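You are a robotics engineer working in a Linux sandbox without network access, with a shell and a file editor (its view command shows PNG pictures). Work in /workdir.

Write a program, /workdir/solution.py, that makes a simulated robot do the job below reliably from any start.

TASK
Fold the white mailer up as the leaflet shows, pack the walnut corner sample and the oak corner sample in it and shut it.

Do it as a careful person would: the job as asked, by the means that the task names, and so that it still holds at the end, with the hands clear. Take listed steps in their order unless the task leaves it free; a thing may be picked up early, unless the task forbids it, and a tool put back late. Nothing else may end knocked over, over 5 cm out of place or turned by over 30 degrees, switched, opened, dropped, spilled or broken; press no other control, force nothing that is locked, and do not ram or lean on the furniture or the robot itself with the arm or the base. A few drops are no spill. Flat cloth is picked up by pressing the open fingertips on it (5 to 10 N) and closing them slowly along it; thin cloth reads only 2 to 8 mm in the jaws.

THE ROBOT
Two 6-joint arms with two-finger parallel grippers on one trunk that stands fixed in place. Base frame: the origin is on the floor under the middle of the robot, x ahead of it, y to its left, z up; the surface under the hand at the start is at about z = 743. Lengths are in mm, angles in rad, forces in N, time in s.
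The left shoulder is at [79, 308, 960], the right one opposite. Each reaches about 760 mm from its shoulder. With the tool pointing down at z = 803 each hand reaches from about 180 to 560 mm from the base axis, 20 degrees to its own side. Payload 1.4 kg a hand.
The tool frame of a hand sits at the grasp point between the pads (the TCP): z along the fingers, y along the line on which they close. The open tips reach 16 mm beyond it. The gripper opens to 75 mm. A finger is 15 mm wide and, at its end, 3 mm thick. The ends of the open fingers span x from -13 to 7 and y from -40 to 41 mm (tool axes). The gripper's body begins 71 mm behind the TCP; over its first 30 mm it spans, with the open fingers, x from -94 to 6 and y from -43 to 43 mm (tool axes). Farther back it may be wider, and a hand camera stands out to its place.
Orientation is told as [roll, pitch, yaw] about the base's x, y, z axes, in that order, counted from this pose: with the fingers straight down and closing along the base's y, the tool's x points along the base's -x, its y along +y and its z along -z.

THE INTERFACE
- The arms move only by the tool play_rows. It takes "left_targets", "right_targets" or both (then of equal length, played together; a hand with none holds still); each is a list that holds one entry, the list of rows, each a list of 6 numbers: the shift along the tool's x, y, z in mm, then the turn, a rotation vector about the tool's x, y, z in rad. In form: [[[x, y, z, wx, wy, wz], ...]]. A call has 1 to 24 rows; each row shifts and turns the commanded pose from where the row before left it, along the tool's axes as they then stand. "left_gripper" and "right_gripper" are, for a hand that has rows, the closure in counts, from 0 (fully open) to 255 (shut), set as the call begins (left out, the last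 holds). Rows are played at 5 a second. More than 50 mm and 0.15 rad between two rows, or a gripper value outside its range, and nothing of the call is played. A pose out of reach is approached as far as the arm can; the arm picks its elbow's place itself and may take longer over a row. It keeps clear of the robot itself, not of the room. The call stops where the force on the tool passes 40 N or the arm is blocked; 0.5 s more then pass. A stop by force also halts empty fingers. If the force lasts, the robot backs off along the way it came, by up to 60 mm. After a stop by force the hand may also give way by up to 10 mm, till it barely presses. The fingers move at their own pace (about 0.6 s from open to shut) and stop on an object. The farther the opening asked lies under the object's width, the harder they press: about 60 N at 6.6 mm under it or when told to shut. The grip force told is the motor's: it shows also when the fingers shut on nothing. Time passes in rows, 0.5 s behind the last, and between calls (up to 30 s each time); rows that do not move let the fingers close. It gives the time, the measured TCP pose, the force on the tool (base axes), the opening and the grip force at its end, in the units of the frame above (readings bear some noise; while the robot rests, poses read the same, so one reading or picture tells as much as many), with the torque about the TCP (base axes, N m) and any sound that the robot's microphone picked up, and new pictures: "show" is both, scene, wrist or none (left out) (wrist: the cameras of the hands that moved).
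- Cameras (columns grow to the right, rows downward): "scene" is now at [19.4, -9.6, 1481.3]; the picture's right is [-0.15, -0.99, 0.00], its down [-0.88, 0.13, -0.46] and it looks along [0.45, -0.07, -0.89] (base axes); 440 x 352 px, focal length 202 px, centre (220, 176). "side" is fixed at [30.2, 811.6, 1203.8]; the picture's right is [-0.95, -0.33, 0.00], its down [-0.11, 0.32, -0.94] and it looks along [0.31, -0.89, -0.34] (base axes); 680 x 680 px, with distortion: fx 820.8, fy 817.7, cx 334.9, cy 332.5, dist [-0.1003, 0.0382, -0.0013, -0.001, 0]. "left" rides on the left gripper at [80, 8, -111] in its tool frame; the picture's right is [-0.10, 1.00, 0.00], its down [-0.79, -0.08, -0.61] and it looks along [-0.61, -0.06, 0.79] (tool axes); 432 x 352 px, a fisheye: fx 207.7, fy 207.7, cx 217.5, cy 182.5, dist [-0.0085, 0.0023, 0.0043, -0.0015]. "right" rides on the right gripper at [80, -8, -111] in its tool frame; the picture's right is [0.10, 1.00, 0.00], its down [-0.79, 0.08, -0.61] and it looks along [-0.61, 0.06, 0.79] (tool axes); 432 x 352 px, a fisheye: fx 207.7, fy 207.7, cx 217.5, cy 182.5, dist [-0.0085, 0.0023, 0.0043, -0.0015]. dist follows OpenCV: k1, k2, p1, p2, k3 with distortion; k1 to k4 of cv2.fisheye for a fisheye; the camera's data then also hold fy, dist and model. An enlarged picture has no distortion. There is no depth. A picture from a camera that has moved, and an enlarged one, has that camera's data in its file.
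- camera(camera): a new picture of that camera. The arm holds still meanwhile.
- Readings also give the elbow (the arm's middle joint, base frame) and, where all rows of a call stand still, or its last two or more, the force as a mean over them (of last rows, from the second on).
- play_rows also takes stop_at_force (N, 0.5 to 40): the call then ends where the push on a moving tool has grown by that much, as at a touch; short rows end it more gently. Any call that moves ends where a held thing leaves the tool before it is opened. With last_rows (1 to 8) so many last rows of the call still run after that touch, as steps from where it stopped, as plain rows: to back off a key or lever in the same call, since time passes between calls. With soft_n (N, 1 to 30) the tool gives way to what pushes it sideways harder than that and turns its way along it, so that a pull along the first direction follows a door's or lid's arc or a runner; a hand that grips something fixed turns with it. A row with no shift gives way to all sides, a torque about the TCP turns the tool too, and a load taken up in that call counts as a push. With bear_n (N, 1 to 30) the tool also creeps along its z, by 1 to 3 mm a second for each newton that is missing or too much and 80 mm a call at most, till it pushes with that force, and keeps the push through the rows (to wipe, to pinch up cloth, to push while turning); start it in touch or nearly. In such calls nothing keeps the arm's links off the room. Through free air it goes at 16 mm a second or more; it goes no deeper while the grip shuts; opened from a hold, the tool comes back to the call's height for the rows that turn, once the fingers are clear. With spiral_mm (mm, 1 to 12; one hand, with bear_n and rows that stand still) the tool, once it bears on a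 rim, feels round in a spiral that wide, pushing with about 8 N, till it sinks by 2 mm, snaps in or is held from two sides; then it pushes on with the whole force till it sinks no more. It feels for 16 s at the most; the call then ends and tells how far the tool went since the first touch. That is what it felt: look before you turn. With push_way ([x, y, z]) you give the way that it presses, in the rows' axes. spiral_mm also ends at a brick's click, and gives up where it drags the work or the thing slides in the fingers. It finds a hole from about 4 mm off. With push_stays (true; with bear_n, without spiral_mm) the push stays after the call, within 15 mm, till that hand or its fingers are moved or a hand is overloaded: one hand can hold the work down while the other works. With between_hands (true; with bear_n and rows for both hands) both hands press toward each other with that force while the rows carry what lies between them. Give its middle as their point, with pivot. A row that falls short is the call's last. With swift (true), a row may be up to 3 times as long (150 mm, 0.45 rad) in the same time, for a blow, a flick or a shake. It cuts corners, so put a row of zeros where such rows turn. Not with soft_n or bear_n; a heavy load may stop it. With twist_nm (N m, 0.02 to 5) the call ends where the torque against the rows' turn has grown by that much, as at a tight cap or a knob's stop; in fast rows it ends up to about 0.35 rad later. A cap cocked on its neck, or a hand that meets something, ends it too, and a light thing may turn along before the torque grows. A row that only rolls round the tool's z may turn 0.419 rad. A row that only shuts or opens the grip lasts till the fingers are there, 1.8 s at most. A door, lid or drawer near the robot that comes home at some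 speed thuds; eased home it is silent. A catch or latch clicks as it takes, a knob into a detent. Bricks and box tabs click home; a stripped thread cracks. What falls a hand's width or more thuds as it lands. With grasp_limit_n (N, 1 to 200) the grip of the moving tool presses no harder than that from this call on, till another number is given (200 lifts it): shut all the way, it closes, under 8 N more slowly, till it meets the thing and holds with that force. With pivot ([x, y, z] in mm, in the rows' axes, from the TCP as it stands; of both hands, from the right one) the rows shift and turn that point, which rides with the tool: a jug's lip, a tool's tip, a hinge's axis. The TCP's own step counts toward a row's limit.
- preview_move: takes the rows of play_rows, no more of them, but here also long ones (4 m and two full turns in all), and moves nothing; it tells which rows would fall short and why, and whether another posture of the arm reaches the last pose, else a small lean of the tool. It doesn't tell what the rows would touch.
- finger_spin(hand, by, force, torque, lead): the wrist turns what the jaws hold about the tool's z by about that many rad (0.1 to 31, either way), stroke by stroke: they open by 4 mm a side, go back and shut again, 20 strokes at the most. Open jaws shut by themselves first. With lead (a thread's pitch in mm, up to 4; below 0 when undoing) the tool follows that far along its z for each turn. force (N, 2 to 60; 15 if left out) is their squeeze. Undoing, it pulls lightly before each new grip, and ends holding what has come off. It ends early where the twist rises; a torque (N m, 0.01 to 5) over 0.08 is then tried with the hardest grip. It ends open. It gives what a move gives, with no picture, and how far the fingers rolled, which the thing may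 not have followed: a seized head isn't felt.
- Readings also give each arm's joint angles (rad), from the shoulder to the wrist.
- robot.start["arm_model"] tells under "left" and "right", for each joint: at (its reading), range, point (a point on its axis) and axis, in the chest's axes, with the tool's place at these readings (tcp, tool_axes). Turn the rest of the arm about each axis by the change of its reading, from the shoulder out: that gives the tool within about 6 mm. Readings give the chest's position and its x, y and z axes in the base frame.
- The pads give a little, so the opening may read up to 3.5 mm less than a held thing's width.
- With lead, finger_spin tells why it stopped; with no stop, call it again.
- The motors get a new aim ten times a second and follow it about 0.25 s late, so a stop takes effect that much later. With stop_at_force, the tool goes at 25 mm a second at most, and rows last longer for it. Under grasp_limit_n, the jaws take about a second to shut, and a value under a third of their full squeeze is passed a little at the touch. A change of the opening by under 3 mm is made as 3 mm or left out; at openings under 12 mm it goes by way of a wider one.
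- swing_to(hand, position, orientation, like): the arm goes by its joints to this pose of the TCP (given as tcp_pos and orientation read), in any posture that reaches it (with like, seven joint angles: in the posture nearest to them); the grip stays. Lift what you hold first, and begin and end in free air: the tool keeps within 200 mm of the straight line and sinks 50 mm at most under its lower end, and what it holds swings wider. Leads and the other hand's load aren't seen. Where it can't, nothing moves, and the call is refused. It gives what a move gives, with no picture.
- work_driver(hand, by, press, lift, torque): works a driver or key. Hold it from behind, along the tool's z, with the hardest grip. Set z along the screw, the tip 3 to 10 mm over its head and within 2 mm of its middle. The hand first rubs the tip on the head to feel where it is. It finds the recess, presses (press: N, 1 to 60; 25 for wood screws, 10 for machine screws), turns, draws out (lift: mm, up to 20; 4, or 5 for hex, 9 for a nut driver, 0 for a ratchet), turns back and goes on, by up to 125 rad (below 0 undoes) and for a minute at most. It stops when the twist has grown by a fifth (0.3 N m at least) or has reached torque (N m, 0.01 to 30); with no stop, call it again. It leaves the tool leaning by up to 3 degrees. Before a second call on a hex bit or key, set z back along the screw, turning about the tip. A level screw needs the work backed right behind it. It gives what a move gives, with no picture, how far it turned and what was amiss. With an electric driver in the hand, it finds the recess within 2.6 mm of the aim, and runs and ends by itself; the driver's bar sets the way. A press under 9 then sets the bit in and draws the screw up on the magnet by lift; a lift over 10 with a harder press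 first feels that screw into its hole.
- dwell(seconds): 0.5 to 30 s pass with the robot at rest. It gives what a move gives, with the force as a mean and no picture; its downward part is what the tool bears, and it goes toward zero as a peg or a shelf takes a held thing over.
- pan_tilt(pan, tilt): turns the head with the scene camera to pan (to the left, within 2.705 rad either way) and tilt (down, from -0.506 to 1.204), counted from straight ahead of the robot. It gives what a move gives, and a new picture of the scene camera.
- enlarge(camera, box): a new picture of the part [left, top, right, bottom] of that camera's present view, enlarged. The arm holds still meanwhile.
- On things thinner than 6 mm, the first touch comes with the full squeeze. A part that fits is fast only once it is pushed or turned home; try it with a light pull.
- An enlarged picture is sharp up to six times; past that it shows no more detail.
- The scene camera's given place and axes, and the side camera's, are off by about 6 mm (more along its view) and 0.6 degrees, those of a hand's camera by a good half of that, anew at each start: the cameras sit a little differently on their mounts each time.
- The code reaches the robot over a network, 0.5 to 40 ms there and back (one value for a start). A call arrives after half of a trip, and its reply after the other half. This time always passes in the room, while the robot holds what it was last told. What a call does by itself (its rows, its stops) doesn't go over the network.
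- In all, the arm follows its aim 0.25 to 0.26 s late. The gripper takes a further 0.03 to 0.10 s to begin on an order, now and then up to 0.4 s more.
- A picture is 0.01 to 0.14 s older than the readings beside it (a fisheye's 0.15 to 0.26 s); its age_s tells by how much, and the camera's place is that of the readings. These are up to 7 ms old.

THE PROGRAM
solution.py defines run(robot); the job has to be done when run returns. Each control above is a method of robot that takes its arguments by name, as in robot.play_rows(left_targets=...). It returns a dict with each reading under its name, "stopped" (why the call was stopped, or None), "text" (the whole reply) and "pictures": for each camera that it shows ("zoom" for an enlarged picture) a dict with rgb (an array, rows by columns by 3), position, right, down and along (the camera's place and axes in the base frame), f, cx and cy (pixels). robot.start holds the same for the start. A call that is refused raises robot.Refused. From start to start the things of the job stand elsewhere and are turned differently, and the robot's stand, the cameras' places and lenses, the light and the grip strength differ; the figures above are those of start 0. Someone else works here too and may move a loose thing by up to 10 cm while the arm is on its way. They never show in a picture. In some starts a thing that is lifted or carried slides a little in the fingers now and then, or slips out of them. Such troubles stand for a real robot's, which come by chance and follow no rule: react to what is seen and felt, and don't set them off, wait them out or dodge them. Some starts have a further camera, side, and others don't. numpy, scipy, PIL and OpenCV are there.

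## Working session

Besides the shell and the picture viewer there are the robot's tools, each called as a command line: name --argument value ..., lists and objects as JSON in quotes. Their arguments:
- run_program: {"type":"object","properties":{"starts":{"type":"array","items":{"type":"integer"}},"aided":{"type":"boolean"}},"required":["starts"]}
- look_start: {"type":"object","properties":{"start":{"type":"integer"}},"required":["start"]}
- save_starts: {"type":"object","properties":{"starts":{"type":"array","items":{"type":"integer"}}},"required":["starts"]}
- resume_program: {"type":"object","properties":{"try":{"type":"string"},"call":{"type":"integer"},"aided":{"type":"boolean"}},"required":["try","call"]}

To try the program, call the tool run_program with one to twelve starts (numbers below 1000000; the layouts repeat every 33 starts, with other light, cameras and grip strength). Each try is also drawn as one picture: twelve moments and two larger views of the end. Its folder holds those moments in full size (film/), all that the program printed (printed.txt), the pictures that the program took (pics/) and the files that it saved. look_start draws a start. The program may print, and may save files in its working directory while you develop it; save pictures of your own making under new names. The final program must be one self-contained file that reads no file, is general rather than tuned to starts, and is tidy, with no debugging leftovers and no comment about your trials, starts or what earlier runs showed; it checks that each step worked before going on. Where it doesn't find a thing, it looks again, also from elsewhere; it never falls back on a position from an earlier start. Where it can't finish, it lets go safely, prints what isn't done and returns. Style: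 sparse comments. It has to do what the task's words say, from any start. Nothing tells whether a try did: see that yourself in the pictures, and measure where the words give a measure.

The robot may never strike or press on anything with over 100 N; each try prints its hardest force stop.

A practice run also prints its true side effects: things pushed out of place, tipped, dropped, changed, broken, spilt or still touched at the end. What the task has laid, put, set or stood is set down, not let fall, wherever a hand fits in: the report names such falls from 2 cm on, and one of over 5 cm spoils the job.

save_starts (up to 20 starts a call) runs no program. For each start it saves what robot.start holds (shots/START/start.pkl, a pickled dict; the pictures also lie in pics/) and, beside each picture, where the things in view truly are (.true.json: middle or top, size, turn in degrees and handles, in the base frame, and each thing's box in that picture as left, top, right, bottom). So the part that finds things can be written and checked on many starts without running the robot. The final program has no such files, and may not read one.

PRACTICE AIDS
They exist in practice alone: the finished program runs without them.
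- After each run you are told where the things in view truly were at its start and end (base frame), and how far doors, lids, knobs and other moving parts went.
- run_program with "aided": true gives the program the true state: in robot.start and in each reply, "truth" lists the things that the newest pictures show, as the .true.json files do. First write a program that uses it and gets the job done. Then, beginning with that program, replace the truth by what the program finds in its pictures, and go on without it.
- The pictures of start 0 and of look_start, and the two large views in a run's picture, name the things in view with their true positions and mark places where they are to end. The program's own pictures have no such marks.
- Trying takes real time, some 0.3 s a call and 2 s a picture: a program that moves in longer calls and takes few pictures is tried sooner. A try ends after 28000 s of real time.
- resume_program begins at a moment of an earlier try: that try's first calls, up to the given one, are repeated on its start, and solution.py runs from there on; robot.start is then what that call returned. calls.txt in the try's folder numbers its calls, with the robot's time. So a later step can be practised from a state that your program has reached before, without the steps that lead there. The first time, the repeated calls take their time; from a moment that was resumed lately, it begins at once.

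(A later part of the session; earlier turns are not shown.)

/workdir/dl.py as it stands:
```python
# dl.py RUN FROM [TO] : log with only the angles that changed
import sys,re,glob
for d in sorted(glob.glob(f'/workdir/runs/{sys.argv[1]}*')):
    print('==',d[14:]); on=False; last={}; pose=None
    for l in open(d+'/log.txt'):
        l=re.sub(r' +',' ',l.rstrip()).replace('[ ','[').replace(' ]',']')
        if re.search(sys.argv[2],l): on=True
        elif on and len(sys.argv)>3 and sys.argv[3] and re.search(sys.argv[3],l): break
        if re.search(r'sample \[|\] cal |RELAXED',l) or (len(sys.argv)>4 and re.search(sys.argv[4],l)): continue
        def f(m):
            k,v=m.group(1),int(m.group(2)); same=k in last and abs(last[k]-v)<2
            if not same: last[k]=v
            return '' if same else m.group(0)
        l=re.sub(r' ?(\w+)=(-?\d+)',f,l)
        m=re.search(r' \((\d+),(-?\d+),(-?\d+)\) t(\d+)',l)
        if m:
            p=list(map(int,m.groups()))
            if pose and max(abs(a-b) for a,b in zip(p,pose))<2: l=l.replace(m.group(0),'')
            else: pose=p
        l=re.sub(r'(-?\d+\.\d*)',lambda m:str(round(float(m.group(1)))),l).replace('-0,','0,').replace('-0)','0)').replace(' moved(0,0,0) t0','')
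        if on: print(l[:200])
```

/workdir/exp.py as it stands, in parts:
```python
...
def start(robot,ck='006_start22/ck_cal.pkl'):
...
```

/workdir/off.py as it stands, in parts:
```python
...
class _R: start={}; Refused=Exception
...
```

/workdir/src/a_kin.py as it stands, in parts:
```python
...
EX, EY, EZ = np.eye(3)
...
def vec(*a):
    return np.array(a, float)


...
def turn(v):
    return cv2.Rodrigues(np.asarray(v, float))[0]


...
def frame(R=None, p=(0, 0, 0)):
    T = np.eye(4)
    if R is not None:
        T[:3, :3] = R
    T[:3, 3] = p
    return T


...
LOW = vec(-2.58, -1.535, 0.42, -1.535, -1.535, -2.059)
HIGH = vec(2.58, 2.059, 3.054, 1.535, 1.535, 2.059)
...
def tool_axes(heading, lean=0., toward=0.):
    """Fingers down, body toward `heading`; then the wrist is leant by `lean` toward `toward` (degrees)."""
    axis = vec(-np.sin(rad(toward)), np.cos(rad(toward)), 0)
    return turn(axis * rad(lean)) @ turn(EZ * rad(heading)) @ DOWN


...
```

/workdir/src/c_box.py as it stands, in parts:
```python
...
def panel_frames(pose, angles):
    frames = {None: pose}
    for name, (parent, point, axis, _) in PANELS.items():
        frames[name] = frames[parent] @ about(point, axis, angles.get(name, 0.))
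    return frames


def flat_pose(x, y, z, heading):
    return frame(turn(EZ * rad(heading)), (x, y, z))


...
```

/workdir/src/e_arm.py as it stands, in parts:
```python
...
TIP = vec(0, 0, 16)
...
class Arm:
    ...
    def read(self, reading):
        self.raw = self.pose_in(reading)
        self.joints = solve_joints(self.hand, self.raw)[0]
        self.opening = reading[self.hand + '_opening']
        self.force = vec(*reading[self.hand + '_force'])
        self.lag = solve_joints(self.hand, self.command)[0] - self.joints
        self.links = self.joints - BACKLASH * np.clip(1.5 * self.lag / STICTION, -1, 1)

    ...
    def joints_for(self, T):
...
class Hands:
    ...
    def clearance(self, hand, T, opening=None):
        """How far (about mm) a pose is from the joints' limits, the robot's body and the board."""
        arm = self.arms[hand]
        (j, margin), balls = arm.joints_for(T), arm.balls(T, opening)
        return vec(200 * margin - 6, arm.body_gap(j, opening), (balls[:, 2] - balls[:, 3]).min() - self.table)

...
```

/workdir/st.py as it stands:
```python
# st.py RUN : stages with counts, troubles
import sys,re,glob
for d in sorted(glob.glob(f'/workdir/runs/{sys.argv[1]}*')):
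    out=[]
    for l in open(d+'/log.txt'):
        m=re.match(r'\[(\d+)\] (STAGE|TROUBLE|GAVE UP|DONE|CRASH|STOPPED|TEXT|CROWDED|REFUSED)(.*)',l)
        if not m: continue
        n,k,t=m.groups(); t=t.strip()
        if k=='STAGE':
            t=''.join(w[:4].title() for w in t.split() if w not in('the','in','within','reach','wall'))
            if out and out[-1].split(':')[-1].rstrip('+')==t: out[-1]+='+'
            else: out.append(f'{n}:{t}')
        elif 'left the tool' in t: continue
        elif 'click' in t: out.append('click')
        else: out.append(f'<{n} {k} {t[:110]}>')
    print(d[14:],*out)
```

run_program --starts '[4,9,10,11]' --aided true

```text
start 4: the program ran to its end; ended at 1100 s after 788 calls; force stops 0; side effects: none; picture: runs/109_start4/film.png
truly, at the start (base frame, mm): white mailer middle [352.0, -75.0, 760.0], turned -107.0 degrees; walnut corner sample middle [695.0, 169.0, 768.0], turned -17.0 degrees; white mailer inside top [356.0, -76.0, 761.0], turned -107.0 degrees; oak corner sample middle [309.0, -437.0, 768.0], turned 110.0 degrees; white mailer right inner wall middle [290.0, -275.0, 760.0], turned to -0.0 degrees (shut 90.0, open 0.0); white mailer right wall top middle [300.0, -242.0, 760.0], turned to -0.0 degrees (shut 90.0, open 0.0); white mailer right outer wall middle [311.0, -209.0, 760.0], turned to 0.0 degrees (shut 90.0, open 0.0); white mailer right back ear middle [405.0, -233.0, 760.0], turned to 0.0 degrees (shut 90.0, open 0.0); white mailer right front ear middle [220.0, -175.0, 760.0], turned to -0.0 degrees (shut 90.0, open 0.0); packing work board middle [432.0, -205.0, 754.0], turned -107.0 degrees; white mailer right lid wing middle [504.0, -249.0, 760.0], turned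 to 0.0 degrees (shut 90.0, open 0.0); white mailer back wall middle [446.0, -104.0, 760.0], turned to 0.0 degrees (shut 90.0, open 0.0); white mailer front wall middle [259.0, -46.0, 760.0], turned to 0.0 degrees (shut 90.0, open 0.0); white mailer lid middle [538.0, -133.0, 760.0], turned to -0.0 degrees (shut 90.0, open 0.0); shirt mount middle [521.0, 585.0, 757.0], turned -104.0 degrees; mailer leaflet middle [503.0, -546.0, 891.0], turned -107.0 degrees
truly, at the end (base frame, mm): white mailer middle [368.0, -15.0, 760.0], turned -103.0 degrees; walnut corner sample middle [376.0, 6.0, 771.0], turned -101.0 degrees; white mailer inside top [372.0, -16.0, 761.0], turned -103.0 degrees; oak corner sample middle [367.0, -38.0, 771.0], turned 77.0 degrees; mailer leaflet middle [503.0, -546.0, 891.0], turned -107.0 degrees; white mailer left front ear middle [355.0, 95.0, 790.0], turned to 89.6 degrees (shut 90.0, open 0.0); white mailer left wall top middle [391.0, 87.0, 823.0], turned to 91.8 degrees (shut 90.0, open 0.0); white mailer left outer wall middle [392.0, 91.0, 791.0], turned to 89.6 degrees (shut 90.0, open 0.0); white mailer left lid wing middle [390.0, 80.0, 797.0], turned to 89.1 degrees (shut 90.0, open 0.0); white mailer left inner wall middle [391.0, 84.0, 791.0], turned to 87.6 degrees (shut 90.0, open 0.0); white mailer left back ear middle [427.0, 79.0, 790.0], turned to 89.6 degrees (shut 90.0, open 0.0); shirt mount middle [521.0, 585.0, 757.0], turned -104.0 degrees; packing work board middle [433.0, -205.0, 754.0], turned -107.0 degrees; white mailer right wall top middle [345.0, -118.0, 823.0], turned to 91.6 degrees (shut 90.0, open 0.0); white mailer front wall middle [303.0, 0.0, 791.0], turned to 89.3 degrees (shut 90.0, open 0.0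); white mailer tuck flap middle [306.0, -1.0, 790.0], turned to 88.3 degrees (shut 90.0, open 0.0)
truly, parts that move: white mailer right inner wall turns from 90 (shut) to 0 (open) degrees: -0 at the start, -0 to 111.7 on the way, 87.8 at the end; white mailer right wall top turns from 90 (shut) to 0 (open) degrees: -0 at the start, -0 to 99.3 on the way, 91.6 at the end; white mailer right outer wall turns from 90 (shut) to 0 (open) degrees: 0 at the start, -0.1 to 90.4 on the way, 89.6 at the end; white mailer right back ear turns from 90 (shut) to 0 (open) degrees: 0 at the start, -11.6 to 161.2 on the way, 89.6 at the end; white mailer right front ear turns from 90 (shut) to 0 (open) degrees: -0 at the start, -7.8 to 159.6 on the way, 89.6 at the end; white mailer right lid wing turns from 90 (shut) to 0 (open) degrees: 0 at the start, 0 to 172 on the way, 90.6 at the end; white mailer back wall turns from 90 (shut) to 0 (open) degrees: 0 at the start, 0 to 91.2 on the way, 90.7 at the end; white mailer front wall turns from 90 (shut) to 0 (open) degrees: 0 at the start, 0 to 138.6 on the way, 89.3 at the end

start 9: the program ran to its end; ended at 101 s after 79 calls; force stops 0; side effects: none; picture: runs/109_start9/film.png
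truly, at the start (base frame, mm): white mailer middle [387.0, -180.0, 744.0], turned -107.0 degrees; walnut corner sample middle [680.0, -23.0, 753.0], turned -30.0 degrees; white mailer inside top [391.0, -181.0, 746.0], turned -107.0 degrees; oak corner sample middle [428.0, -482.0, 753.0], turned 68.0 degrees; white mailer right outer wall middle [346.0, -313.0, 744.0], turned to 0.0 degrees (shut 90.0, open 0.0); white mailer right wall top middle [336.0, -347.0, 744.0], turned to -0.0 degrees (shut 90.0, open 0.0); white mailer right inner wall middle [326.0, -379.0, 744.0], turned to -0.0 degrees (shut 90.0, open 0.0); white mailer right front ear middle [255.0, -280.0, 744.0], turned to -0.0 degrees (shut 90.0, open 0.0); white mailer right back ear middle [440.0, -337.0, 744.0], turned to 0.0 degrees (shut 90.0, open 0.0); packing work board middle [468.0, -309.0, 738.0], turned -107.0 degrees; white mailer front wall middle [294.0, -151.0, 744.0], turned to 0.0 degrees (shut 90.0, open 0.0); white mailer back wall middle [481.0, -209.0, 744.0], turned to 0.0 degrees (shut 90.0, open 0.0); white mailer right lid wing middle [539.0, -353.0, 744.0], turned to 0.0 degrees (shut 90.0, open 0.0); white mailer lid middle [573.0, -237.0, 744.0], turned to -0.0 degrees (shut 90.0, open 0.0); shirt mount middle [557.0, 440.0, 742.0], turned -104.0 degrees; white mailer left outer wall middle [429.0, -46.0, 744.0], turned to 0.0 degrees (shut 90.0, open 0.0)
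truly, at the end (base frame, mm): white mailer middle [387.0, -180.0, 744.0], turned -107.0 degrees; walnut corner sample middle [680.0, -23.0, 753.0], turned -30.0 degrees; white mailer inside top [391.0, -181.0, 746.0], turned -107.0 degrees; oak corner sample middle [428.0, -482.0, 753.0], turned 68.0 degrees; white mailer right inner wall middle [326.0, -379.0, 744.0], turned to -0.0 degrees (shut 90.0, open 0.0); white mailer right wall top middle [336.0, -347.0, 744.0], turned to -0.0 degrees (shut 90.0, open 0.0); white mailer right outer wall middle [346.0, -313.0, 744.0], turned to 0.0 degrees (shut 90.0, open 0.0); white mailer right front ear middle [255.0, -280.0, 744.0], turned to -0.0 degrees (shut 90.0, open 0.0); mailer leaflet middle [539.0, -650.0, 876.0], turned -107.0 degrees; white mailer right back ear middle [440.0, -337.0, 744.0], turned to 0.0 degrees (shut 90.0, open 0.0); shirt mount middle [557.0, 440.0, 742.0], turned -104.0 degrees; packing work board middle [468.0, -309.0, 738.0], turned -107.0 degrees; white mailer right lid wing middle [539.0, -353.0, 744.0], turned to 0.0 degrees (shut 90.0, open 0.0)
truly, parts that move: white mailer right outer wall turns from 90 (shut) to 0 (open) degrees: 0 at the start, 0 to 0 on the way, 0 at the end; white mailer right wall top turns from 90 (shut) to 0 (open) degrees: -0 at the start, -0 to -0 on the way, -0 at the end; white mailer right inner wall turns from 90 (shut) to 0 (open) degrees: -0 at the start, -0 to -0 on the way, -0 at the end; white mailer right front ear turns from 90 (shut) to 0 (open) degrees: -0 at the start, -0 to -0 on the way, -0 at the end; white mailer right back ear turns from 90 (shut) to 0 (open) degrees: 0 at the start, 0 to 0 on the way, 0 at the end; white mailer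 front wall turns from 90 (shut) to 0 (open) degrees: 0 at the start, 0 to 0 on the way, 0 at the end; white mailer back wall turns from 90 (shut) to 0 (open) degrees: 0 at the start, 0 to 0 on the way, 0 at the end; white mailer right lid wing turns from 90 (shut) to 0 (open) degrees: 0 at the start, 0 to 0 on the way, 0 at the end

start 10: the program ran to its end; ended at 1058 s after 758 calls; force stops 0; side effects: none; picture: runs/109_start10/film.png
truly, at the start (base frame, mm): white mailer middle [348.0, -16.0, 741.0], turned -84.0 degrees; walnut corner sample middle [459.0, 368.0, 749.0], turned 32.0 degrees; white mailer inside top [352.0, -16.0, 742.0], turned -84.0 degrees; oak corner sample middle [498.0, -380.0, 749.0], turned -148.0 degrees; white mailer left wall top middle [332.0, 158.0, 741.0], turned to -0.0 degrees (shut 90.0, open 0.0); white mailer left inner wall middle [328.0, 192.0, 741.0], turned to -0.0 degrees (shut 90.0, open 0.0); white mailer left outer wall middle [335.0, 123.0, 741.0], turned to 0.0 degrees (shut 90.0, open 0.0); white mailer left back ear middle [432.0, 127.0, 741.0], turned to 0.0 degrees (shut 90.0, open 0.0); white mailer left front ear middle [239.0, 109.0, 741.0], turned to -0.0 degrees (shut 90.0, open 0.0); white mailer right front ear middle [265.0, -160.0, 741.0], turned to -0.0 degrees (shut 90.0, open 0.0); white mailer right outer wall middle [362.0, -156.0, 741.0], turned to 0.0 degrees (shut 90.0, open 0.0); white mailer right wall top middle [365.0, -190.0, 741.0], turned to -0.0 degrees (shut 90.0, open 0.0); white mailer front wall middle [251.0, -26.0, 741.0], turned to 0.0 degrees (shut 90.0, open 0.0); white mailer left lid wing middle [532.0, 123.0, 741.0], turned to 0.0 degrees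 (shut 90.0, open 0.0); white mailer right inner wall middle [368.0, -224.0, 741.0], turned to -0.0 degrees (shut 90.0, open 0.0); white mailer back wall middle [446.0, -7.0, 741.0], turned to 0.0 degrees (shut 90.0, open 0.0)
truly, at the end (base frame, mm): white mailer middle [361.0, -11.0, 741.0], turned -114.0 degrees; walnut corner sample middle [352.0, -25.0, 752.0], turned -26.0 degrees; white mailer inside top [365.0, -13.0, 742.0], turned -114.0 degrees; oak corner sample middle [377.0, 8.0, 752.0], turned 153.0 degrees; shirt mount middle [227.0, 678.0, 738.0], turned -80.0 degrees; white mailer right wall top middle [318.0, -107.0, 804.0], turned to 92.8 degrees (shut 90.0, open 0.0); white mailer right lid wing middle [319.0, -98.0, 823.0], turned to 91.2 degrees (shut 90.0, open 0.0); white mailer right back ear middle [351.0, -122.0, 770.0], turned to 89.6 degrees (shut 90.0, open 0.0); white mailer right outer wall middle [317.0, -110.0, 773.0], turned to 89.6 degrees (shut 90.0, open 0.0); white mailer left front ear middle [371.0, 100.0, 771.0], turned to 89.6 degrees (shut 90.0, open 0.0); white mailer left lid wing middle [398.0, 78.0, 823.0], turned to 90.9 degrees (shut 90.0, open 0.0); white mailer right inner wall middle [320.0, -104.0, 772.0], turned to 86.6 degrees (shut 90.0, open 0.0); white mailer left wall top middle [404.0, 85.0, 804.0], turned to 92.0 degrees (shut 90.0, open 0.0); white mailer right front ear middle [285.0, -92.0, 771.0], turned to 89.6 degrees (shut 90.0, open 0.0); white mailer left outer wall middle [405.0, 88.0, 773.0], turned to 89.6 degrees (shut 90.0, open 0.0); white mailer tuck flap middle [298.0, 17.0, 873.0], turned to 45.0 degrees (shut 90.0, open 0.0)
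truly, parts that move: white mailer left wall top turns from 90 (shut) to 0 (open) degrees: -0 at the start, -0.6 to 98.1 on the way, 92 at the end; white mailer left inner wall turns from 90 (shut) to 0 (open) degrees: -0 at the start, -0 to 112.4 on the way, 87.4 at the end; white mailer left outer wall turns from 90 (shut) to 0 (open) degrees: 0 at the start, 0 to 90.5 on the way, 89.6 at the end; white mailer left back ear turns from 90 (shut) to 0 (open) degrees: 0 at the start, -9.4 to 133.1 on the way, 89.6 at the end; white mailer left front ear turns from 90 (shut) to 0 (open) degrees: -0 at the start, -6.9 to 113.6 on the way, 89.6 at the end; white mailer right front ear turns from 90 (shut) to 0 (open) degrees: -0 at the start, -6.9 to 158.7 on the way, 89.6 at the end; white mailer right outer wall turns from 90 (shut) to 0 (open) degrees: 0 at the start, -0.1 to 90.4 on the way, 89.6 at the end; white mailer right wall top turns from 90 (shut) to 0 (open) degrees: -0 at the start, -0 to 99.4 on the way, 92.8 at the end

start 11: the program ran to its end; ended at 1083 s after 806 calls; force stops 1, the hardest at 40 N; side effects: none; picture: runs/109_start11/film.png
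truly, at the start (base frame, mm): white mailer middle [345.0, -38.0, 751.0], turned -95.0 degrees; walnut corner sample middle [519.0, 238.0, 759.0], turned -71.0 degrees; white mailer inside top [349.0, -38.0, 752.0], turned -95.0 degrees; oak corner sample middle [381.0, -440.0, 759.0], turned -103.0 degrees; white mailer right outer wall middle [333.0, -177.0, 751.0], turned to 0.0 degrees (shut 90.0, open 0.0); white mailer right front ear middle [237.0, -164.0, 751.0], turned to -0.0 degrees (shut 90.0, open 0.0); white mailer right wall top middle [330.0, -212.0, 751.0], turned to -0.0 degrees (shut 90.0, open 0.0); white mailer right inner wall middle [327.0, -246.0, 751.0], turned to -0.0 degrees (shut 90.0, open 0.0); white mailer right back ear middle [430.0, -181.0, 751.0], turned to 0.0 degrees (shut 90.0, open 0.0); white mailer front wall middle [248.0, -29.0, 751.0], turned to 0.0 degrees (shut 90.0, open 0.0); shirt mount middle [443.0, 605.0, 748.0], turned -98.0 degrees; packing work board middle [451.0, -148.0, 745.0], turned -95.0 degrees; white mailer back wall middle [443.0, -47.0, 751.0], turned to 0.0 degrees (shut 90.0, open 0.0); white mailer left inner wall middle [363.0, 170.0, 751.0], turned to -0.0 degrees (shut 90.0, open 0.0); white mailer right lid wing middle [530.0, -175.0, 751.0], turned to 0.0 degrees (shut 90.0, open 0.0); white mailer left wall top middle [360.0, 136.0, 751.0], turned to -0.0 degrees (shut 90.0, open 0.0)
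truly, at the end (base frame, mm): white mailer middle [377.0, 5.0, 751.0], turned -88.0 degrees; walnut corner sample middle [235.0, -441.0, 759.0], turned -179.0 degrees; white mailer inside top [381.0, 6.0, 752.0], turned -88.0 degrees; oak corner sample middle [381.0, -440.0, 759.0], turned -103.0 degrees; shirt mount middle [443.0, 605.0, 748.0], turned -98.0 degrees; mailer leaflet middle [592.0, -466.0, 882.0], turned -95.0 degrees; white mailer left lid wing middle [421.0, 103.0, 881.0], turned to 91.3 degrees (shut 90.0, open 0.0); white mailer left wall top middle [374.0, 111.0, 814.0], turned to 92.4 degrees (shut 90.0, open 0.0); white mailer left front ear middle [338.0, 110.0, 781.0], turned to 89.6 degrees (shut 90.0, open 0.0); white mailer left outer wall middle [374.0, 114.0, 782.0], turned to 89.6 degrees (shut 90.0, open 0.0); white mailer left inner wall middle [374.0, 107.0, 782.0], turned to 87.0 degrees (shut 90.0, open 0.0); white mailer left back ear middle [411.0, 112.0, 782.0], turned to 89.6 degrees (shut 90.0, open 0.0); white mailer right wall top middle [380.0, -100.0, 814.0], turned to 92.8 degrees (shut 90.0, open 0.0); white mailer right lid wing middle [426.0, -90.0, 881.0], turned to 90.9 degrees (shut 90.0, open 0.0); white mailer right front ear middle [343.0, -101.0, 781.0], turned to 89.6 degrees (shut 90.0, open 0.0); white mailer right outer wall middle [380.0, -103.0, 782.0], turned to 89.6 degrees (shut 90.0, open 0.0)
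truly, parts that move: white mailer right outer wall turns from 90 (shut) to 0 (open) degrees: 0 at the start, -0.2 to 90.4 on the way, 89.6 at the end; white mailer right front ear turns from 90 (shut) to 0 (open) degrees: -0 at the start, -7.5 to 155.2 on the way, 89.6 at the end; white mailer right wall top turns from 90 (shut) to 0 (open) degrees: -0 at the start, -0.4 to 98.5 on the way, 92.8 at the end; white mailer right inner wall turns from 90 (shut) to 0 (open) degrees: -0 at the start, -0 to 110.7 on the way, 86.6 at the end; white mailer right back ear turns from 90 (shut) to 0 (open) degrees: 0 at the start, -9.7 to 164.7 on the way, 89.6 at the end; white mailer front wall turns from 90 (shut) to 0 (open) degrees: 0 at the start, 0 to 138.5 on the way, 90 at the end; white mailer back wall turns from 90 (shut) to 0 (open) degrees: 0 at the start, 0 to 89.3 on the way, 89.1 at the end; white mailer left inner wall turns from 90 (shut) to 0 (open) degrees: -0 at the start, -0 to 114.4 on the way, 87 at the end
```

```bash
cd /workdir && python3 st.py 109; cat src/f_cell.py src/b_cam.py
```

```text
109_start10 55:PutSampAsid+ 105:SlidMail 173:LoosRighSide 190:LoosLeftSide 209:LoosLeftWing 225:LoosFron 241:RaisFron 269:RaisBack 309:FlatLeftWing 328:TurnLeftEars 348:TurnRighEars 376:LockLeftSide click 470:LockRighSide click 565:FoldRighWing <585 TEXT the left forearm leant on something, up to 8 N> <588 TEXT the left forearm leant on something, up to 9 N> <590 TEXT the left forearm leant on something, up to 6 N> 605:FoldLeftWing <622 TEXT the right forearm leant on something, up to 8 N> <625 TEXT the right forearm leant on something, up to 8 N> <627 TEXT the right forearm leant on something, up to 5 N> 649:PackSamp+ 704:ShutLid <758 DONE >
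109_start11 55:PutSampAsid+ <84 TEXT right hand out of reach, approached as far as the arm can: row 1 (row 1: the arm can't take that pose from thi> 111:SlidMail+ 206:LoosRighSide 225:LoosLeftSide 243:LoosLeftWing 259:LoosFron 276:RaisFron 306:RaisBack 348:FlatLeftWing <365 STOPPED stopped in row 2 (right hand): the force on the tool passed its limit  [-1.7, -1.4, -1.2] [0.8, 0.3, 2.7]> <365 TROUBLE a move was cut short ['<lambda>:1886', 'flatten_wing:1808', 'straighten_wing:1225', 'move:746', '_spy_send:207> 373:TurnLeftEars 400:TurnRighEars 428:LockLeftSide click 526:LockRighSide click 616:FoldRighWing <634 TEXT the left forearm leant on something, up to 6 N> <636 TEXT the left forearm leant on something, up to 9 N> <638 TEXT the left forearm leant on something, up to 7 N> 653:FoldLeftWing <671 TEXT the right forearm leant on something, up to 5 N> <673 TEXT the right forearm leant on something, up to 8 N> <675 TEXT the right forearm leant on something, up to 6 N> 697:PackSamp <702 TROUBLE a place is out of the right hand's reach ['pack:1603', 'pick:1507', 'move:742', 'reachable:667']> 710:PackSamp <714 TROUBLE a place is out of the right hand's reach ['pack:1603', 'pick:1507', 'move:742', 'reachable:667']> 722:PackSamp <726 TROUBLE a place is out of the right hand's reach ['pack:1603', 'pick:1507', 'move:742', 'reachable:667']> 734:PackSamp <738 TROUBLE a place is out of the right hand's reach ['pack:1603', 'pick:1507', 'move:742', 'reachable:667']> 746:PackSamp <750 TROUBLE a place is out of the right hand's reach ['pack:1603', 'pick:1507', 'move:742', 'reachable:667']> 758:PackSamp <762 TROUBLE a place is out of the right hand's reach ['pack:1603', 'pick:1507', 'move:742', 'reachable:667']> 770:PackSamp <774 TROUBLE a place is out of the right hand's reach ['pack:1603',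 'pick:1507', 'move:742', 'reachable:667']> 782:PackSamp <786 TROUBLE a place is out of the right hand's reach ['pack:1603', 'pick:1507', 'move:742', 'reachable:667']> 794:PackSamp <798 TROUBLE a place is out of the right hand's reach ['pack:1603', 'pick:1507', 'move:742', 'reachable:667']> <806 GAVE UP could not pack the samples>
109_start4 <33 CROWDED right 457.99 ['set_up', 'tune_arms', 'calibrate']> 55:PutSampAsid 80:SlidMail+ 175:LoosRighSide 191:LoosLeftSide 208:LoosLeftWing 223:LoosFron 241:RaisFron 269:RaisBack 314:FlatLeftWing 334:TurnLeftEars 354:TurnRighEars 382:LockLeftSide click 477:LockRighSide click 570:FoldRighWing <588 TEXT the left forearm leant on something, up to 7 N> <591 TEXT the left forearm leant on something, up to 6 N> 608:FoldLeftWing <624 TEXT the right forearm leant on something, up to 5 N> <626 TEXT the right forearm leant on something, up to 6 N> 650:PackSamp++ 734:ShutLid <788 DONE >
109_start9 55:PutSampAsid <55 TROUBLE there is no place for a sample ['<lambda>:1747', 'park:1577']> 58:PutSampAsid <58 TROUBLE there is no place for a sample ['<lambda>:1747', 'park:1577']> 61:PutSampAsid <61 TROUBLE there is no place for a sample ['<lambda>:1747', 'park:1577']> 64:PutSampAsid <64 TROUBLE there is no place for a sample ['<lambda>:1747', 'park:1577']> 67:PutSampAsid <67 TROUBLE there is no place for a sample ['<lambda>:1747', 'park:1577']> 70:PutSampAsid <70 TROUBLE there is no place for a sample ['<lambda>:1747', 'park:1577']> 73:PutSampAsid <73 TROUBLE there is no place for a sample ['<lambda>:1747', 'park:1577']> 76:PutSampAsid <76 TROUBLE there is no place for a sample ['<lambda>:1747', 'park:1577']> <79 GAVE UP could not put the samples aside>
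ROUND = np.array([unit(vec(*v)) for v in itertools.product((-1, 0, 1), repeat=3) if any(v)])
SAMPLE_TOP = np.array([(x, y, 20.) for x in range(-40, 41, 8) for y in range(-40, 41, 8) if min(x, y) < -15])


def rectangle(low, high):
    return np.array([(low[0], low[1], 0), (high[0], low[1], 0), (high[0], high[1], 0), (low[0], high[1], 0)], float)


def apart(a, b):
    return np.linalg.norm(apply(a, SAMPLE_OUTLINE) - apply(b, SAMPLE_OUTLINE), axis=1).max()


class Bench(Hands):
    """The arms together with what the cameras have found."""

    def __init__(self, robot):
        super().__init__(robot)
        self.scene = robot.start['pictures']['scene']
        self.head_error = np.eye(4)
        self.whites = {}
        self.box = None
        self.angles = {name: 0. for name in PANELS if name != 'base'}
        self.plan = Plan()
        self.off_board = self.off_stand = self.off_fence = None
        self.fixtures = np.zeros((1, 3))
        self.samples = []
        self.middle_y = 0.

    @property
    def head(self):
        return camera_frame(self.scene) @ self.head_error

    def balanced(self, camera, pic):
        white = self.whites.setdefault(camera, white_of(pic['rgb']))
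        return {**pic, 'rgb': np.float32(pic['rgb'] * (WHITE / white))}

    def overview(self):
        self.scene = self.balanced('scene', self.robot.camera(camera='scene')['pictures']['scene'])
        return self.scene

    def close_up(self, points, margin=8):
        uv = to_pixels(self.scene, apply(inverse(self.head), points))
        h, w = self.scene['rgb'].shape[:2]
        middle = (uv.min(0) + uv.max(0)) / 2
        size = vec(w, h) * np.clip(((np.ptp(uv, axis=0) + 2 * margin) / (w, h)).max(), 1 / 6, 1)
        corner = np.clip(middle - size / 2, 0, vec(w, h) - size)
        reply = self.robot.enlarge(camera='scene', box=[int(round(v)) for v in (*corner, *(corner + size))])
        return self.balanced('scene', reply['pictures']['zoom'])

    def hand_view(self, hand):
        arm = self.arms[hand]
        pic = self.send({hand: [arm.command] * 3}, show='wrist')['pictures'][hand]
        if arm.mount is None:
            arm.mount = inverse(arm.raw) @ camera_frame(pic)
        return self.balanced(hand, pic)

    def hidden(self, pic, margin=8):
        """What the robot covers in a picture of the head camera."""
        mask, view = np.zeros(pic['rgb'].shape[:2], np.uint8), inverse(self.head)
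        slab = np.array(list(itertools.product((0, SLAB[1][0]), (SLAB[0][1], SLAB[1][1]), (SLAB[1][2],), (0,))))
        for part in [slab] + [part for arm in self.arms.values() for part in arm.parts()]:
            points = apply(view, part[:, :3])[:, None] + (part[:, 3] + margin)[:, None, None] * ROUND
            cv2.fillConvexPoly(mask, cv2.convexHull(np.int32(np.round(to_pixels(pic, points.reshape(-1, 3))))), 1)
        return mask > 0

    def rest_pose(self, hand):
        s, off = SIDE[hand], self.middle_y * SIDE[hand]
        return frame(tool_axes(25 * s, 12, 180 + 25 * s), (np.interp(off, (-80, 120), (260, 235)), s * np.interp(off, (-80, 120), (385, 530)), 985))

    def rest(self, *hands):
        for hand in hands or SIDE:
            if span(self.arms[hand].goal, self.rest_pose(hand)) > 5:
                self.arms[hand].point = TIP
                self.travel(hand, self.rest_pose(hand))

    def obstacles(self):
        things = [self.fixtures] + [apply(pose, SAMPLE_TOP) for pose in self.samples]
        if self.box is not None:
            frames = panel_frames(self.box, self.angles)
            things += [apply(frames[name], FACES[name]) for name in PANELS]
        return np.concatenate(things)

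    def turn_head(self, pan):
        self.take(self.robot.pan_tilt(pan=pan, tilt=1.05))
        self.robot.dwell(seconds=0.5)

    def find_blank(self):
        """Finds the flat blank with the head camera; this also levels that camera and gives the board's height."""
        for pan in (0., 0.3, -0.3):
            self.turn_head(pan)
            pose, share = match_blank(self.overview(), self.head, self.table)
            if share < 0.5:
                continue
            view, good = fit_rim([self.close_up(apply(pose, RIM))], inverse(self.head) @ pose, (16, 10, 5, 3))
            if good < 120:
                continue
            pose = self.head @ view
            parts = (RIM[:, 0] > 125, (RIM[:, 0] < 125) & (RIM[:, 1] > 0), (RIM[:, 0] < 125) & (RIM[:, 1] < 0))
            view, good = fit_rim([self.close_up(apply(pose, RIM[part]), 4) for part in parts], view, (5, 3, 3))
            pose = self.head @ view
            self.box = flat_pose(*pose[:3, 3], heading_of(pose))
            self.head_error = inverse(camera_frame(self.scene)) @ self.box @ inverse(view)
            self.table = self.box[2, 3] - HALF
            LOG('blank', self.box[:3, 3], heading_of(self.box), share, good)
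            return
        raise Trouble('the flat mailer was not found')

    def blank_cover(self, pose):
        return self.plan.filled([apply(pose, panel[3]) for panel in PANELS.values()])

    def survey(self):
        """Finds the board, and the leaflet's stand that leans back on it."""
        plan, pic, blank = self.plan, self.scene, self.blank_cover(self.box)
        seen = plan.laid(~self.hidden(pic, 15), pic, self.head, self.table) > 0.9
        green = seen & (plan.laid(greenness(cv2.GaussianBlur(pic['rgb'], (0, 0), 1)), pic, self.head, self.table) > 0.09)
        green = cv2.morphologyEx(np.uint8(green), cv2.MORPH_OPEN, np.ones((5, 5)))
        labels = cv2.connectedComponents(cv2.dilate(green | blank, np.ones((7, 7))))[1]
        board = (labels == np.median(labels[blank > 0])) & (green > 0)
        rim = plan.places[board & (plan.distance(board) > -6) & (plan.distance(~seen | blank) > 15)]
        turns = [turn(EZ * rad(a))[:2, :2] for a in range(-45, 45)]
        R = max(turns, key=lambda R: sum(np.sum(np.bincount(np.int32(v / 7 + 300)) ** 2) for v in (rim @ R).T))
        places = plan.places[board] @ R
        half = np.ptp(places, axis=0) / 2
        pose = flat_pose(*R @ (places.min(0) + half), self.table, heading_of(R))
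        self.off_board = plan.distance(plan.filled([apply(pose, rectangle(-half, half))]))
        rest = seen & (green == 0) & (self.off_board < -15) & (plan.distance(blank) > 15)
        rest &= plan.laid(woodness(pic['rgb']), pic, self.head, self.table) < 0.12
        stand = plan.places[cv2.morphologyEx(np.uint8(rest), cv2.MORPH_OPEN, cv2.getStructuringElement(cv2.MORPH_ELLIPSE, (11, 11))) > 0]
        fence = [(half[0] + 40, y, z) for y in np.arange(-half[1], half[1], 15) for z in range(0, 400, 15)]
        fence += [(half[0] - 175 + x, s * (half[1] + 70), z) for x in range(5, 175, 15) for z in range(0, 2 * x, 15) for s in (1, -1)]
        self.off_fence = plan.distance(plan.filled([apply(pose, rectangle((half[0] - 175, s * (half[1] + 70)), (900, s * 1500))) for s in (1, -1)]))
        outlines = []
        if len(stand):
            stand = apply(inverse(pose), np.c_[stand, np.full(len(stand), self.table)])
            ends = np.r_[stand[:, 1], np.sign(stand[:, 1].mean()) * half[1]]
            low, high = (np.percentile(stand[:, 0], 0.5) - 3, ends.min()), (half[0], ends.max())
            fence += [(low[0] + z / 2, y, z) for y in np.arange(high[1], low[1], -10) for z in range(0, 280, 10)]
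            outlines = [apply(pose, rectangle(low, high))]
        self.off_stand, self.fixtures = plan.distance(plan.filled(outlines)), apply(pose, fence)

    def find_samples(self):
        """Finds both samples with the head camera, and with the hands' cameras where the arms hide them."""
        found = []
        for hand, shift in ((None, 0), ('right', 0), ('left', 0), ('right', 100), ('left', 100), (None, 0)):
            if shift:
                self.travel(hand, shifted(self.rest_pose(hand), (shift, -shift * SIDE[hand], -30)))
            pic = self.hand_view(hand) if hand else self.overview()
            camera = self.arms[hand].camera if hand else self.head
            evidence = self.plan.laid(wood_evidence(pic['rgb']), pic, camera, self.table + 12)
            evidence[self.off_board > 0] = -0.5
            for pose, score in self.plan.match(evidence, [SAMPLE_OUTLINE], 15, 15, self.table, 3):
                if score > 0.35 and len(found) < 2 and all(apart(pose, other) > 40 for other in found):
                    pose = self.sample_near(pic if hand else self.close_up(apply(pose, 1.8 * SAMPLE_OUTLINE)), camera, pose, 20)
                    if pose is not None and all(apart(pose, other) > 40 for other in found):
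                        found.append(pose)
            self.samples = found
            if len(found) == 2:
                return
        raise Trouble('a sample was not found')

    def sample_near(self, pic, camera, pose, radius):
        plan, z = Plan(apply(pose, SAMPLE_OUTLINE.mean(0)), (radius + 72, radius + 72), 3.), pose[2, 3]
        evidence = plan.laid(wood_evidence(pic['rgb']), pic, camera, z + 12)
        pose, score = plan.match(evidence, [SAMPLE_OUTLINE], 12, 10, z)[0]
        pose[2, 3] = self.ground(pose)
        pose, share = fit_sample(pic, camera, pose)
        LOG('sample', pose[:3, 3], heading_of(pose), score, share)
        return pose if score > 0.5 and share > 0.65 else None

    def ground(self, sample_pose):
        frames, middle = panel_frames(self.box, self.angles), apply(inverse(self.box), sample_pose[None, :3, 3])
        on_card = any(frames[name][2, 2] > 0.99 and inside(panel[3], middle)[0] for name, panel in PANELS.items())
        return self.table + 2 * HALF * on_card

    def calibration_poses(self, hand):
        s = SIDE[hand]
        middle = apply(self.box, (40, 0, 0))
        middle[0] = np.clip(middle[0], 350, 430)
        way = deg(np.arctan2(middle[1] - 300 * s, middle[0] - 60))
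        for dx, dy, z, roll, lean, toward in (
                (0, 120, 130, 0, 0, 0), (20, 140, 70, 85, 25, 90), (40, 40, 90, 70, 30, -90),
                (0, -60, 70, 60, 35, 180), (60, -20, 130, 0, 25, 180), (-40, -40, 70, 0, 0, 0),
                (-50, 20, 80, -60, 30, -90), (20, 0, 110, -85, 35, 150), (-20, 110, 70, -70, 10, 0),
                (50, 90, 80, -10, 30, 110)):
            T = frame(tool_axes(way + s * roll, lean, way + s * toward), middle + vec(dx, s * dy, z))
            nearer = (shifted(T, d * unit(vec(330, 200 * s, T[2, 3]) - T[:3, 3])) for d in range(0, 200, 10))
            yield from itertools.islice((P for P in nearer if self.room(hand, P, 0) > 8), 1)

    def calibrate(self, hand):
        arm, views = self.arms[hand], []
        for T in list(self.calibration_poses(hand)):
            self.travel(hand, T, opening=0)
            pic = self.hand_view(hand)
            view, good = fit_rim([pic], inverse(arm.camera) @ self.box, (30, 25, 15, 8, 4, 3)[2 * bool(views):])
            if good > 60:
                views.append((arm.links, self.box @ inverse(view)))
                if len(views) in (1, 3):
                    arm.calibrate(views)
        misses = arm.calibrate(views) if views else np.zeros(0)
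        LOG('cal', hand, misses, arm.errors)
        self.rest(hand)
        return (misses < 3.5).sum() >= 6


def camera_frame(pic):
    R = np.array([pic['right'], pic['down'], pic['along']], float).T
    u, _, vt = np.linalg.svd(R)
    return frame(u @ vt, pic['position'])


def to_pixels(pic, P):
    """Points in the camera's axes to array coordinates (column, row)."""
    P = np.asarray(P, float)
    if pic.get('model') == 'fisheye':
        r = np.maximum(np.hypot(P[..., 0], P[..., 1]), 1e-9)
        t = np.minimum(np.arctan2(r, P[..., 2]), 1.6)
        k = pic['dist']
        scale = t * (1 + k[0] * t ** 2 + k[1] * t ** 4 + k[2] * t ** 6 + k[3] * t ** 8) / r
    else:
        scale = 1 / np.maximum(P[..., 2], 1.)
    f = vec(pic['f'], pic.get('fy') or pic['f'])
    return P[..., :2] * scale[..., None] * f + vec(pic['cx'], pic['cy']) - 0.5


def to_rays(pic, uv):
    f = vec(pic['f'], pic.get('fy') or pic['f'])
    xy = (np.asarray(uv, float) + 0.5 - vec(pic['cx'], pic['cy'])) / f
    r = np.maximum(np.linalg.norm(xy, axis=-1, keepdims=True), 1e-9)
    t = np.arctan(r)
    if pic.get('model') == 'fisheye':
        k, t = pic['dist'], r
        for _ in range(5):
            t = r / (1 + k[0] * t ** 2 + k[1] * t ** 4 + k[2] * t ** 6 + k[3] * t ** 8)
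    return np.concatenate([xy / r * np.sin(t), np.cos(t)], -1)


def sample(image, uv):
    uv = np.asarray(uv, np.float32)
    flat = uv.reshape(-1, 2)
    padded = np.zeros((-(-len(flat) // 1024) * 1024 or 1024, 2), np.float32)
    padded[:len(flat)] = flat
    out = cv2.remap(image, padded.reshape(-1, 1024, 2), None, cv2.INTER_LINEAR, borderMode=cv2.BORDER_REPLICATE)
    return out.reshape((-1,) + image.shape[2:])[:len(flat)].reshape(uv.shape[:-1] + image.shape[2:])
```

```bash
cd /workdir && for s in 10 4; do python3 dl.py 109_start$s "shut the lid" | sed -E 's/ (L|R)(be|fe|inner|outer|top)=[0-9]+//g'; done; python3 dl.py 109_start10 "lock the right" "shut the lid" | grep -E "look|STAGE"
```

```text
== 109_start10
[704] STAGE shut the lid
[712] twist [67 74 191] to [70 74 193] op 2 (420,2,0) t9 lid=2 tuck=90
[718] on [82 -22 186] to [80 -20 187] op 55 tuck=92
[722] taken [87 -30 171] to [80 -20 187] op 55 (419,3,0) t0 back=90 lid=4 tuck=54
[725] -12 lag -0 [73 -36 139] to [76 -20 173] op 33 (416,1,-1) t1 lid=7
[727] 6 lag -12 [32 -36 139] to [42 -20 170] op 33 (380,-13,-18) t0
[729] 24 lag -9 [4 -34 138] to [11 -20 155] op 33 (363,-10,-24) t2 lid=11
[731] 42 lag 1 [-10 -26 130] to [-13 -20 131] op 36 (363,-10,-24) t0 lid=29
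[733] 60 lag 7 [-18 -22 111] to [-28 -20 102] op 36 lid=46
[735] 70 lag 6 [-26 -18 94] to [-34 -20 85] op 36 lid=69
[737] 70 lag 6 [-26 -18 94] to [-34 -20 85] op 36
[739] 70 lag 1 [-29 -20 86] to [-34 -20 85] op 36 lid=78
[741] 74 [-32 -24 83] to [-38 -20 81] op 38 lid=81
[743] 77 [-42 -22 76] to [-42 -20 78] op 41 lid=86 tuck=52
[745] 80 [-41 -21 74] to [-47 -20 76] op 47 tuck=50
[747] 84 [-41 -22 72] to [-51 -20 72] op 52
[749] 90 [-42 -22 69] to [-52 -20 65] op 52
[751] home [-43 -22 68] to [-52 -20 65] op 52 tuck=46
[758] look moved(-60,-10,-25) t0
[758] DONE
== 109_start4
[734] STAGE shut the lid
[743] twist [66 75 192] to [70 74 193] op 2 (358,-12,-5) t9 Lwing=88 lid=2 tuck=89
[752] on [81 -22 184] to [80 -20 187] op 55 tuck=91
[756] taken [67 -19 169] to [80 -20 187] op 55 (362,-7,-6) t2 tuck=112
[759] -12 lag -10 [58 -22 160] to [76 -20 173] op 34 (371,-5,-10) t0 tuck=132
[761] 6 lag -6 [34 -26 155] to [42 -20 170] op 34 (373,-12,-13) t0 back=91 lid=14
[763] 24 lag -1 [11 -23 152] to [11 -20 155] op 34 (372,-12,-13) t3 lid=22
[765] 42 lag 3 [-9 -20 135] to [-13 -20 131] op 34 lid=37 tuck=129
[767] 60 lag 1 [-26 -19 102] to [-28 -20 102] op 38 (371,-13,-13) t0 lid=58 tuck=120
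[769] 70 lag -3 [-37 -19 80] to [-34 -20 85] op 38 (369,-14,-13) t0 lid=71 tuck=116
[771] 74 [-39 -20 81] to [-38 -20 81] op 38 tuck=111
[773] 77 [-44 -22 77] to [-42 -20 78] op 42 lid=75 tuck=101
[775] 80 [-50 -26 68] to [-47 -20 76] op 48 lid=82 tuck=97
[777] 84 [-52 -26 66] to [-51 -20 72] op 53 lid=85 tuck=94
[779] 90 [-53 -26 58] to [-52 -20 64] op 53 front=89 lid=91 tuck=89
[781] home [-54 -26 58] to [-52 -20 64] op 53
[788] look moved(8,-2,-9) t0
[788] DONE
[470] STAGE lock the right side
[499] look
[512] look
[517] look
[565] look moved(11,7,1) t0 Rtop=93 Rinner=86
[565] STAGE fold the right wing
[605] look moved(-1,0,-1) t0
[605] STAGE fold the left wing
[642] look
[646] look
[649] STAGE pack the samples
[674] look moved(3,3,1) t0
[677] STAGE pack the samples
[701] look
```

```bash
cd /workdir && cat off.py | head -20; cat > t.py <<'EOF'
exec(open('off.py').read())
b=start(_R() if '_R' in globals() else type('R',(),dict(start={'pictures':{}},Refused=Exception))(),'109_start10/ck_701.pkl')
b.box=flat_pose(400,0,b.box[2,3],0)
for body in (-90,90):
  for lean in (30,45,60,70,80,90):
    Rm=turn(EY*np.pi/2)@tool_axes(body,lean,90); out=[]
    for t in range(0,151,15):
        T=panel_frames(b.box,{**b.angles,'lid':0,'tuck':t})['tuck']@frame(Rm,vec(288,74,0)-Rm@TIP)
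        j,m=b.arms[L].joints_for(T); k=np.argmin(np.minimum(j-LOW,HIGH-j)); c=b.clearance(L,T,0)
        out.append('%4.0f%s'%(min(99,c.min()),'123456'[k] if np.argmin(c)==0 else 'BT'[np.argmin(c)-1]))
    print(body,lean,*out)
EOF
python3 t.py
```

```text
# offline bench: python3 -i / exec(open('off.py').read())
import glob,os
_src=''.join(open(f).read() for f in sorted(glob.glob('/workdir/src/[a-y]_*.py')))+open('/workdir/dev.py').read().replace("open('log.txt','w')","__import__('sys').stdout")+open('/workdir/lib0.py').read()
exec(compile(_src,'src','exec'))
class _R: start={}; Refused=Exception
b=start(_R()); b.box=flat_pose(400,0,b.box[2,3],0)
for a in b.arms.values(): a.opening=0
-90 30   304   994   996   996   993   72B  -254 -1264 -1834 -2094 -2174
-90 45   794   994   996   996   993   70B  -334 -1244 -1774 -2044 -2144
-90 60   995   995   995   995   993   694  -274 -1064 -1574 -1874 -2024
-90 70   685   775   875   965   995   634  -174  -864 -1354 -1664 -1854
-90 80   355   415   485   535   585   564   -44  -584 -1004 -1304 -1504
-90 90   145   155   165   175   185   195    64   -64  -144  -616 -1136
90 30   436   416   426   486   596   756  -274 -1214 -1814 -2144 -2324
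90 45   506   506   536   596   686   816  -124  -924 -1514 -1904 -2154
90 60   506   516   556   626   716   826   104  -574 -1124 -1554 -1884
90 70   386   416   486   576   686   816   264  -314  -814 -1244 -1614
90 80  -106    36   186   356   455   475   424    04  -404  -784 -1134
90 90 -2186 -1756 -1236  -706  -186   145   145   145   145   145   145
```

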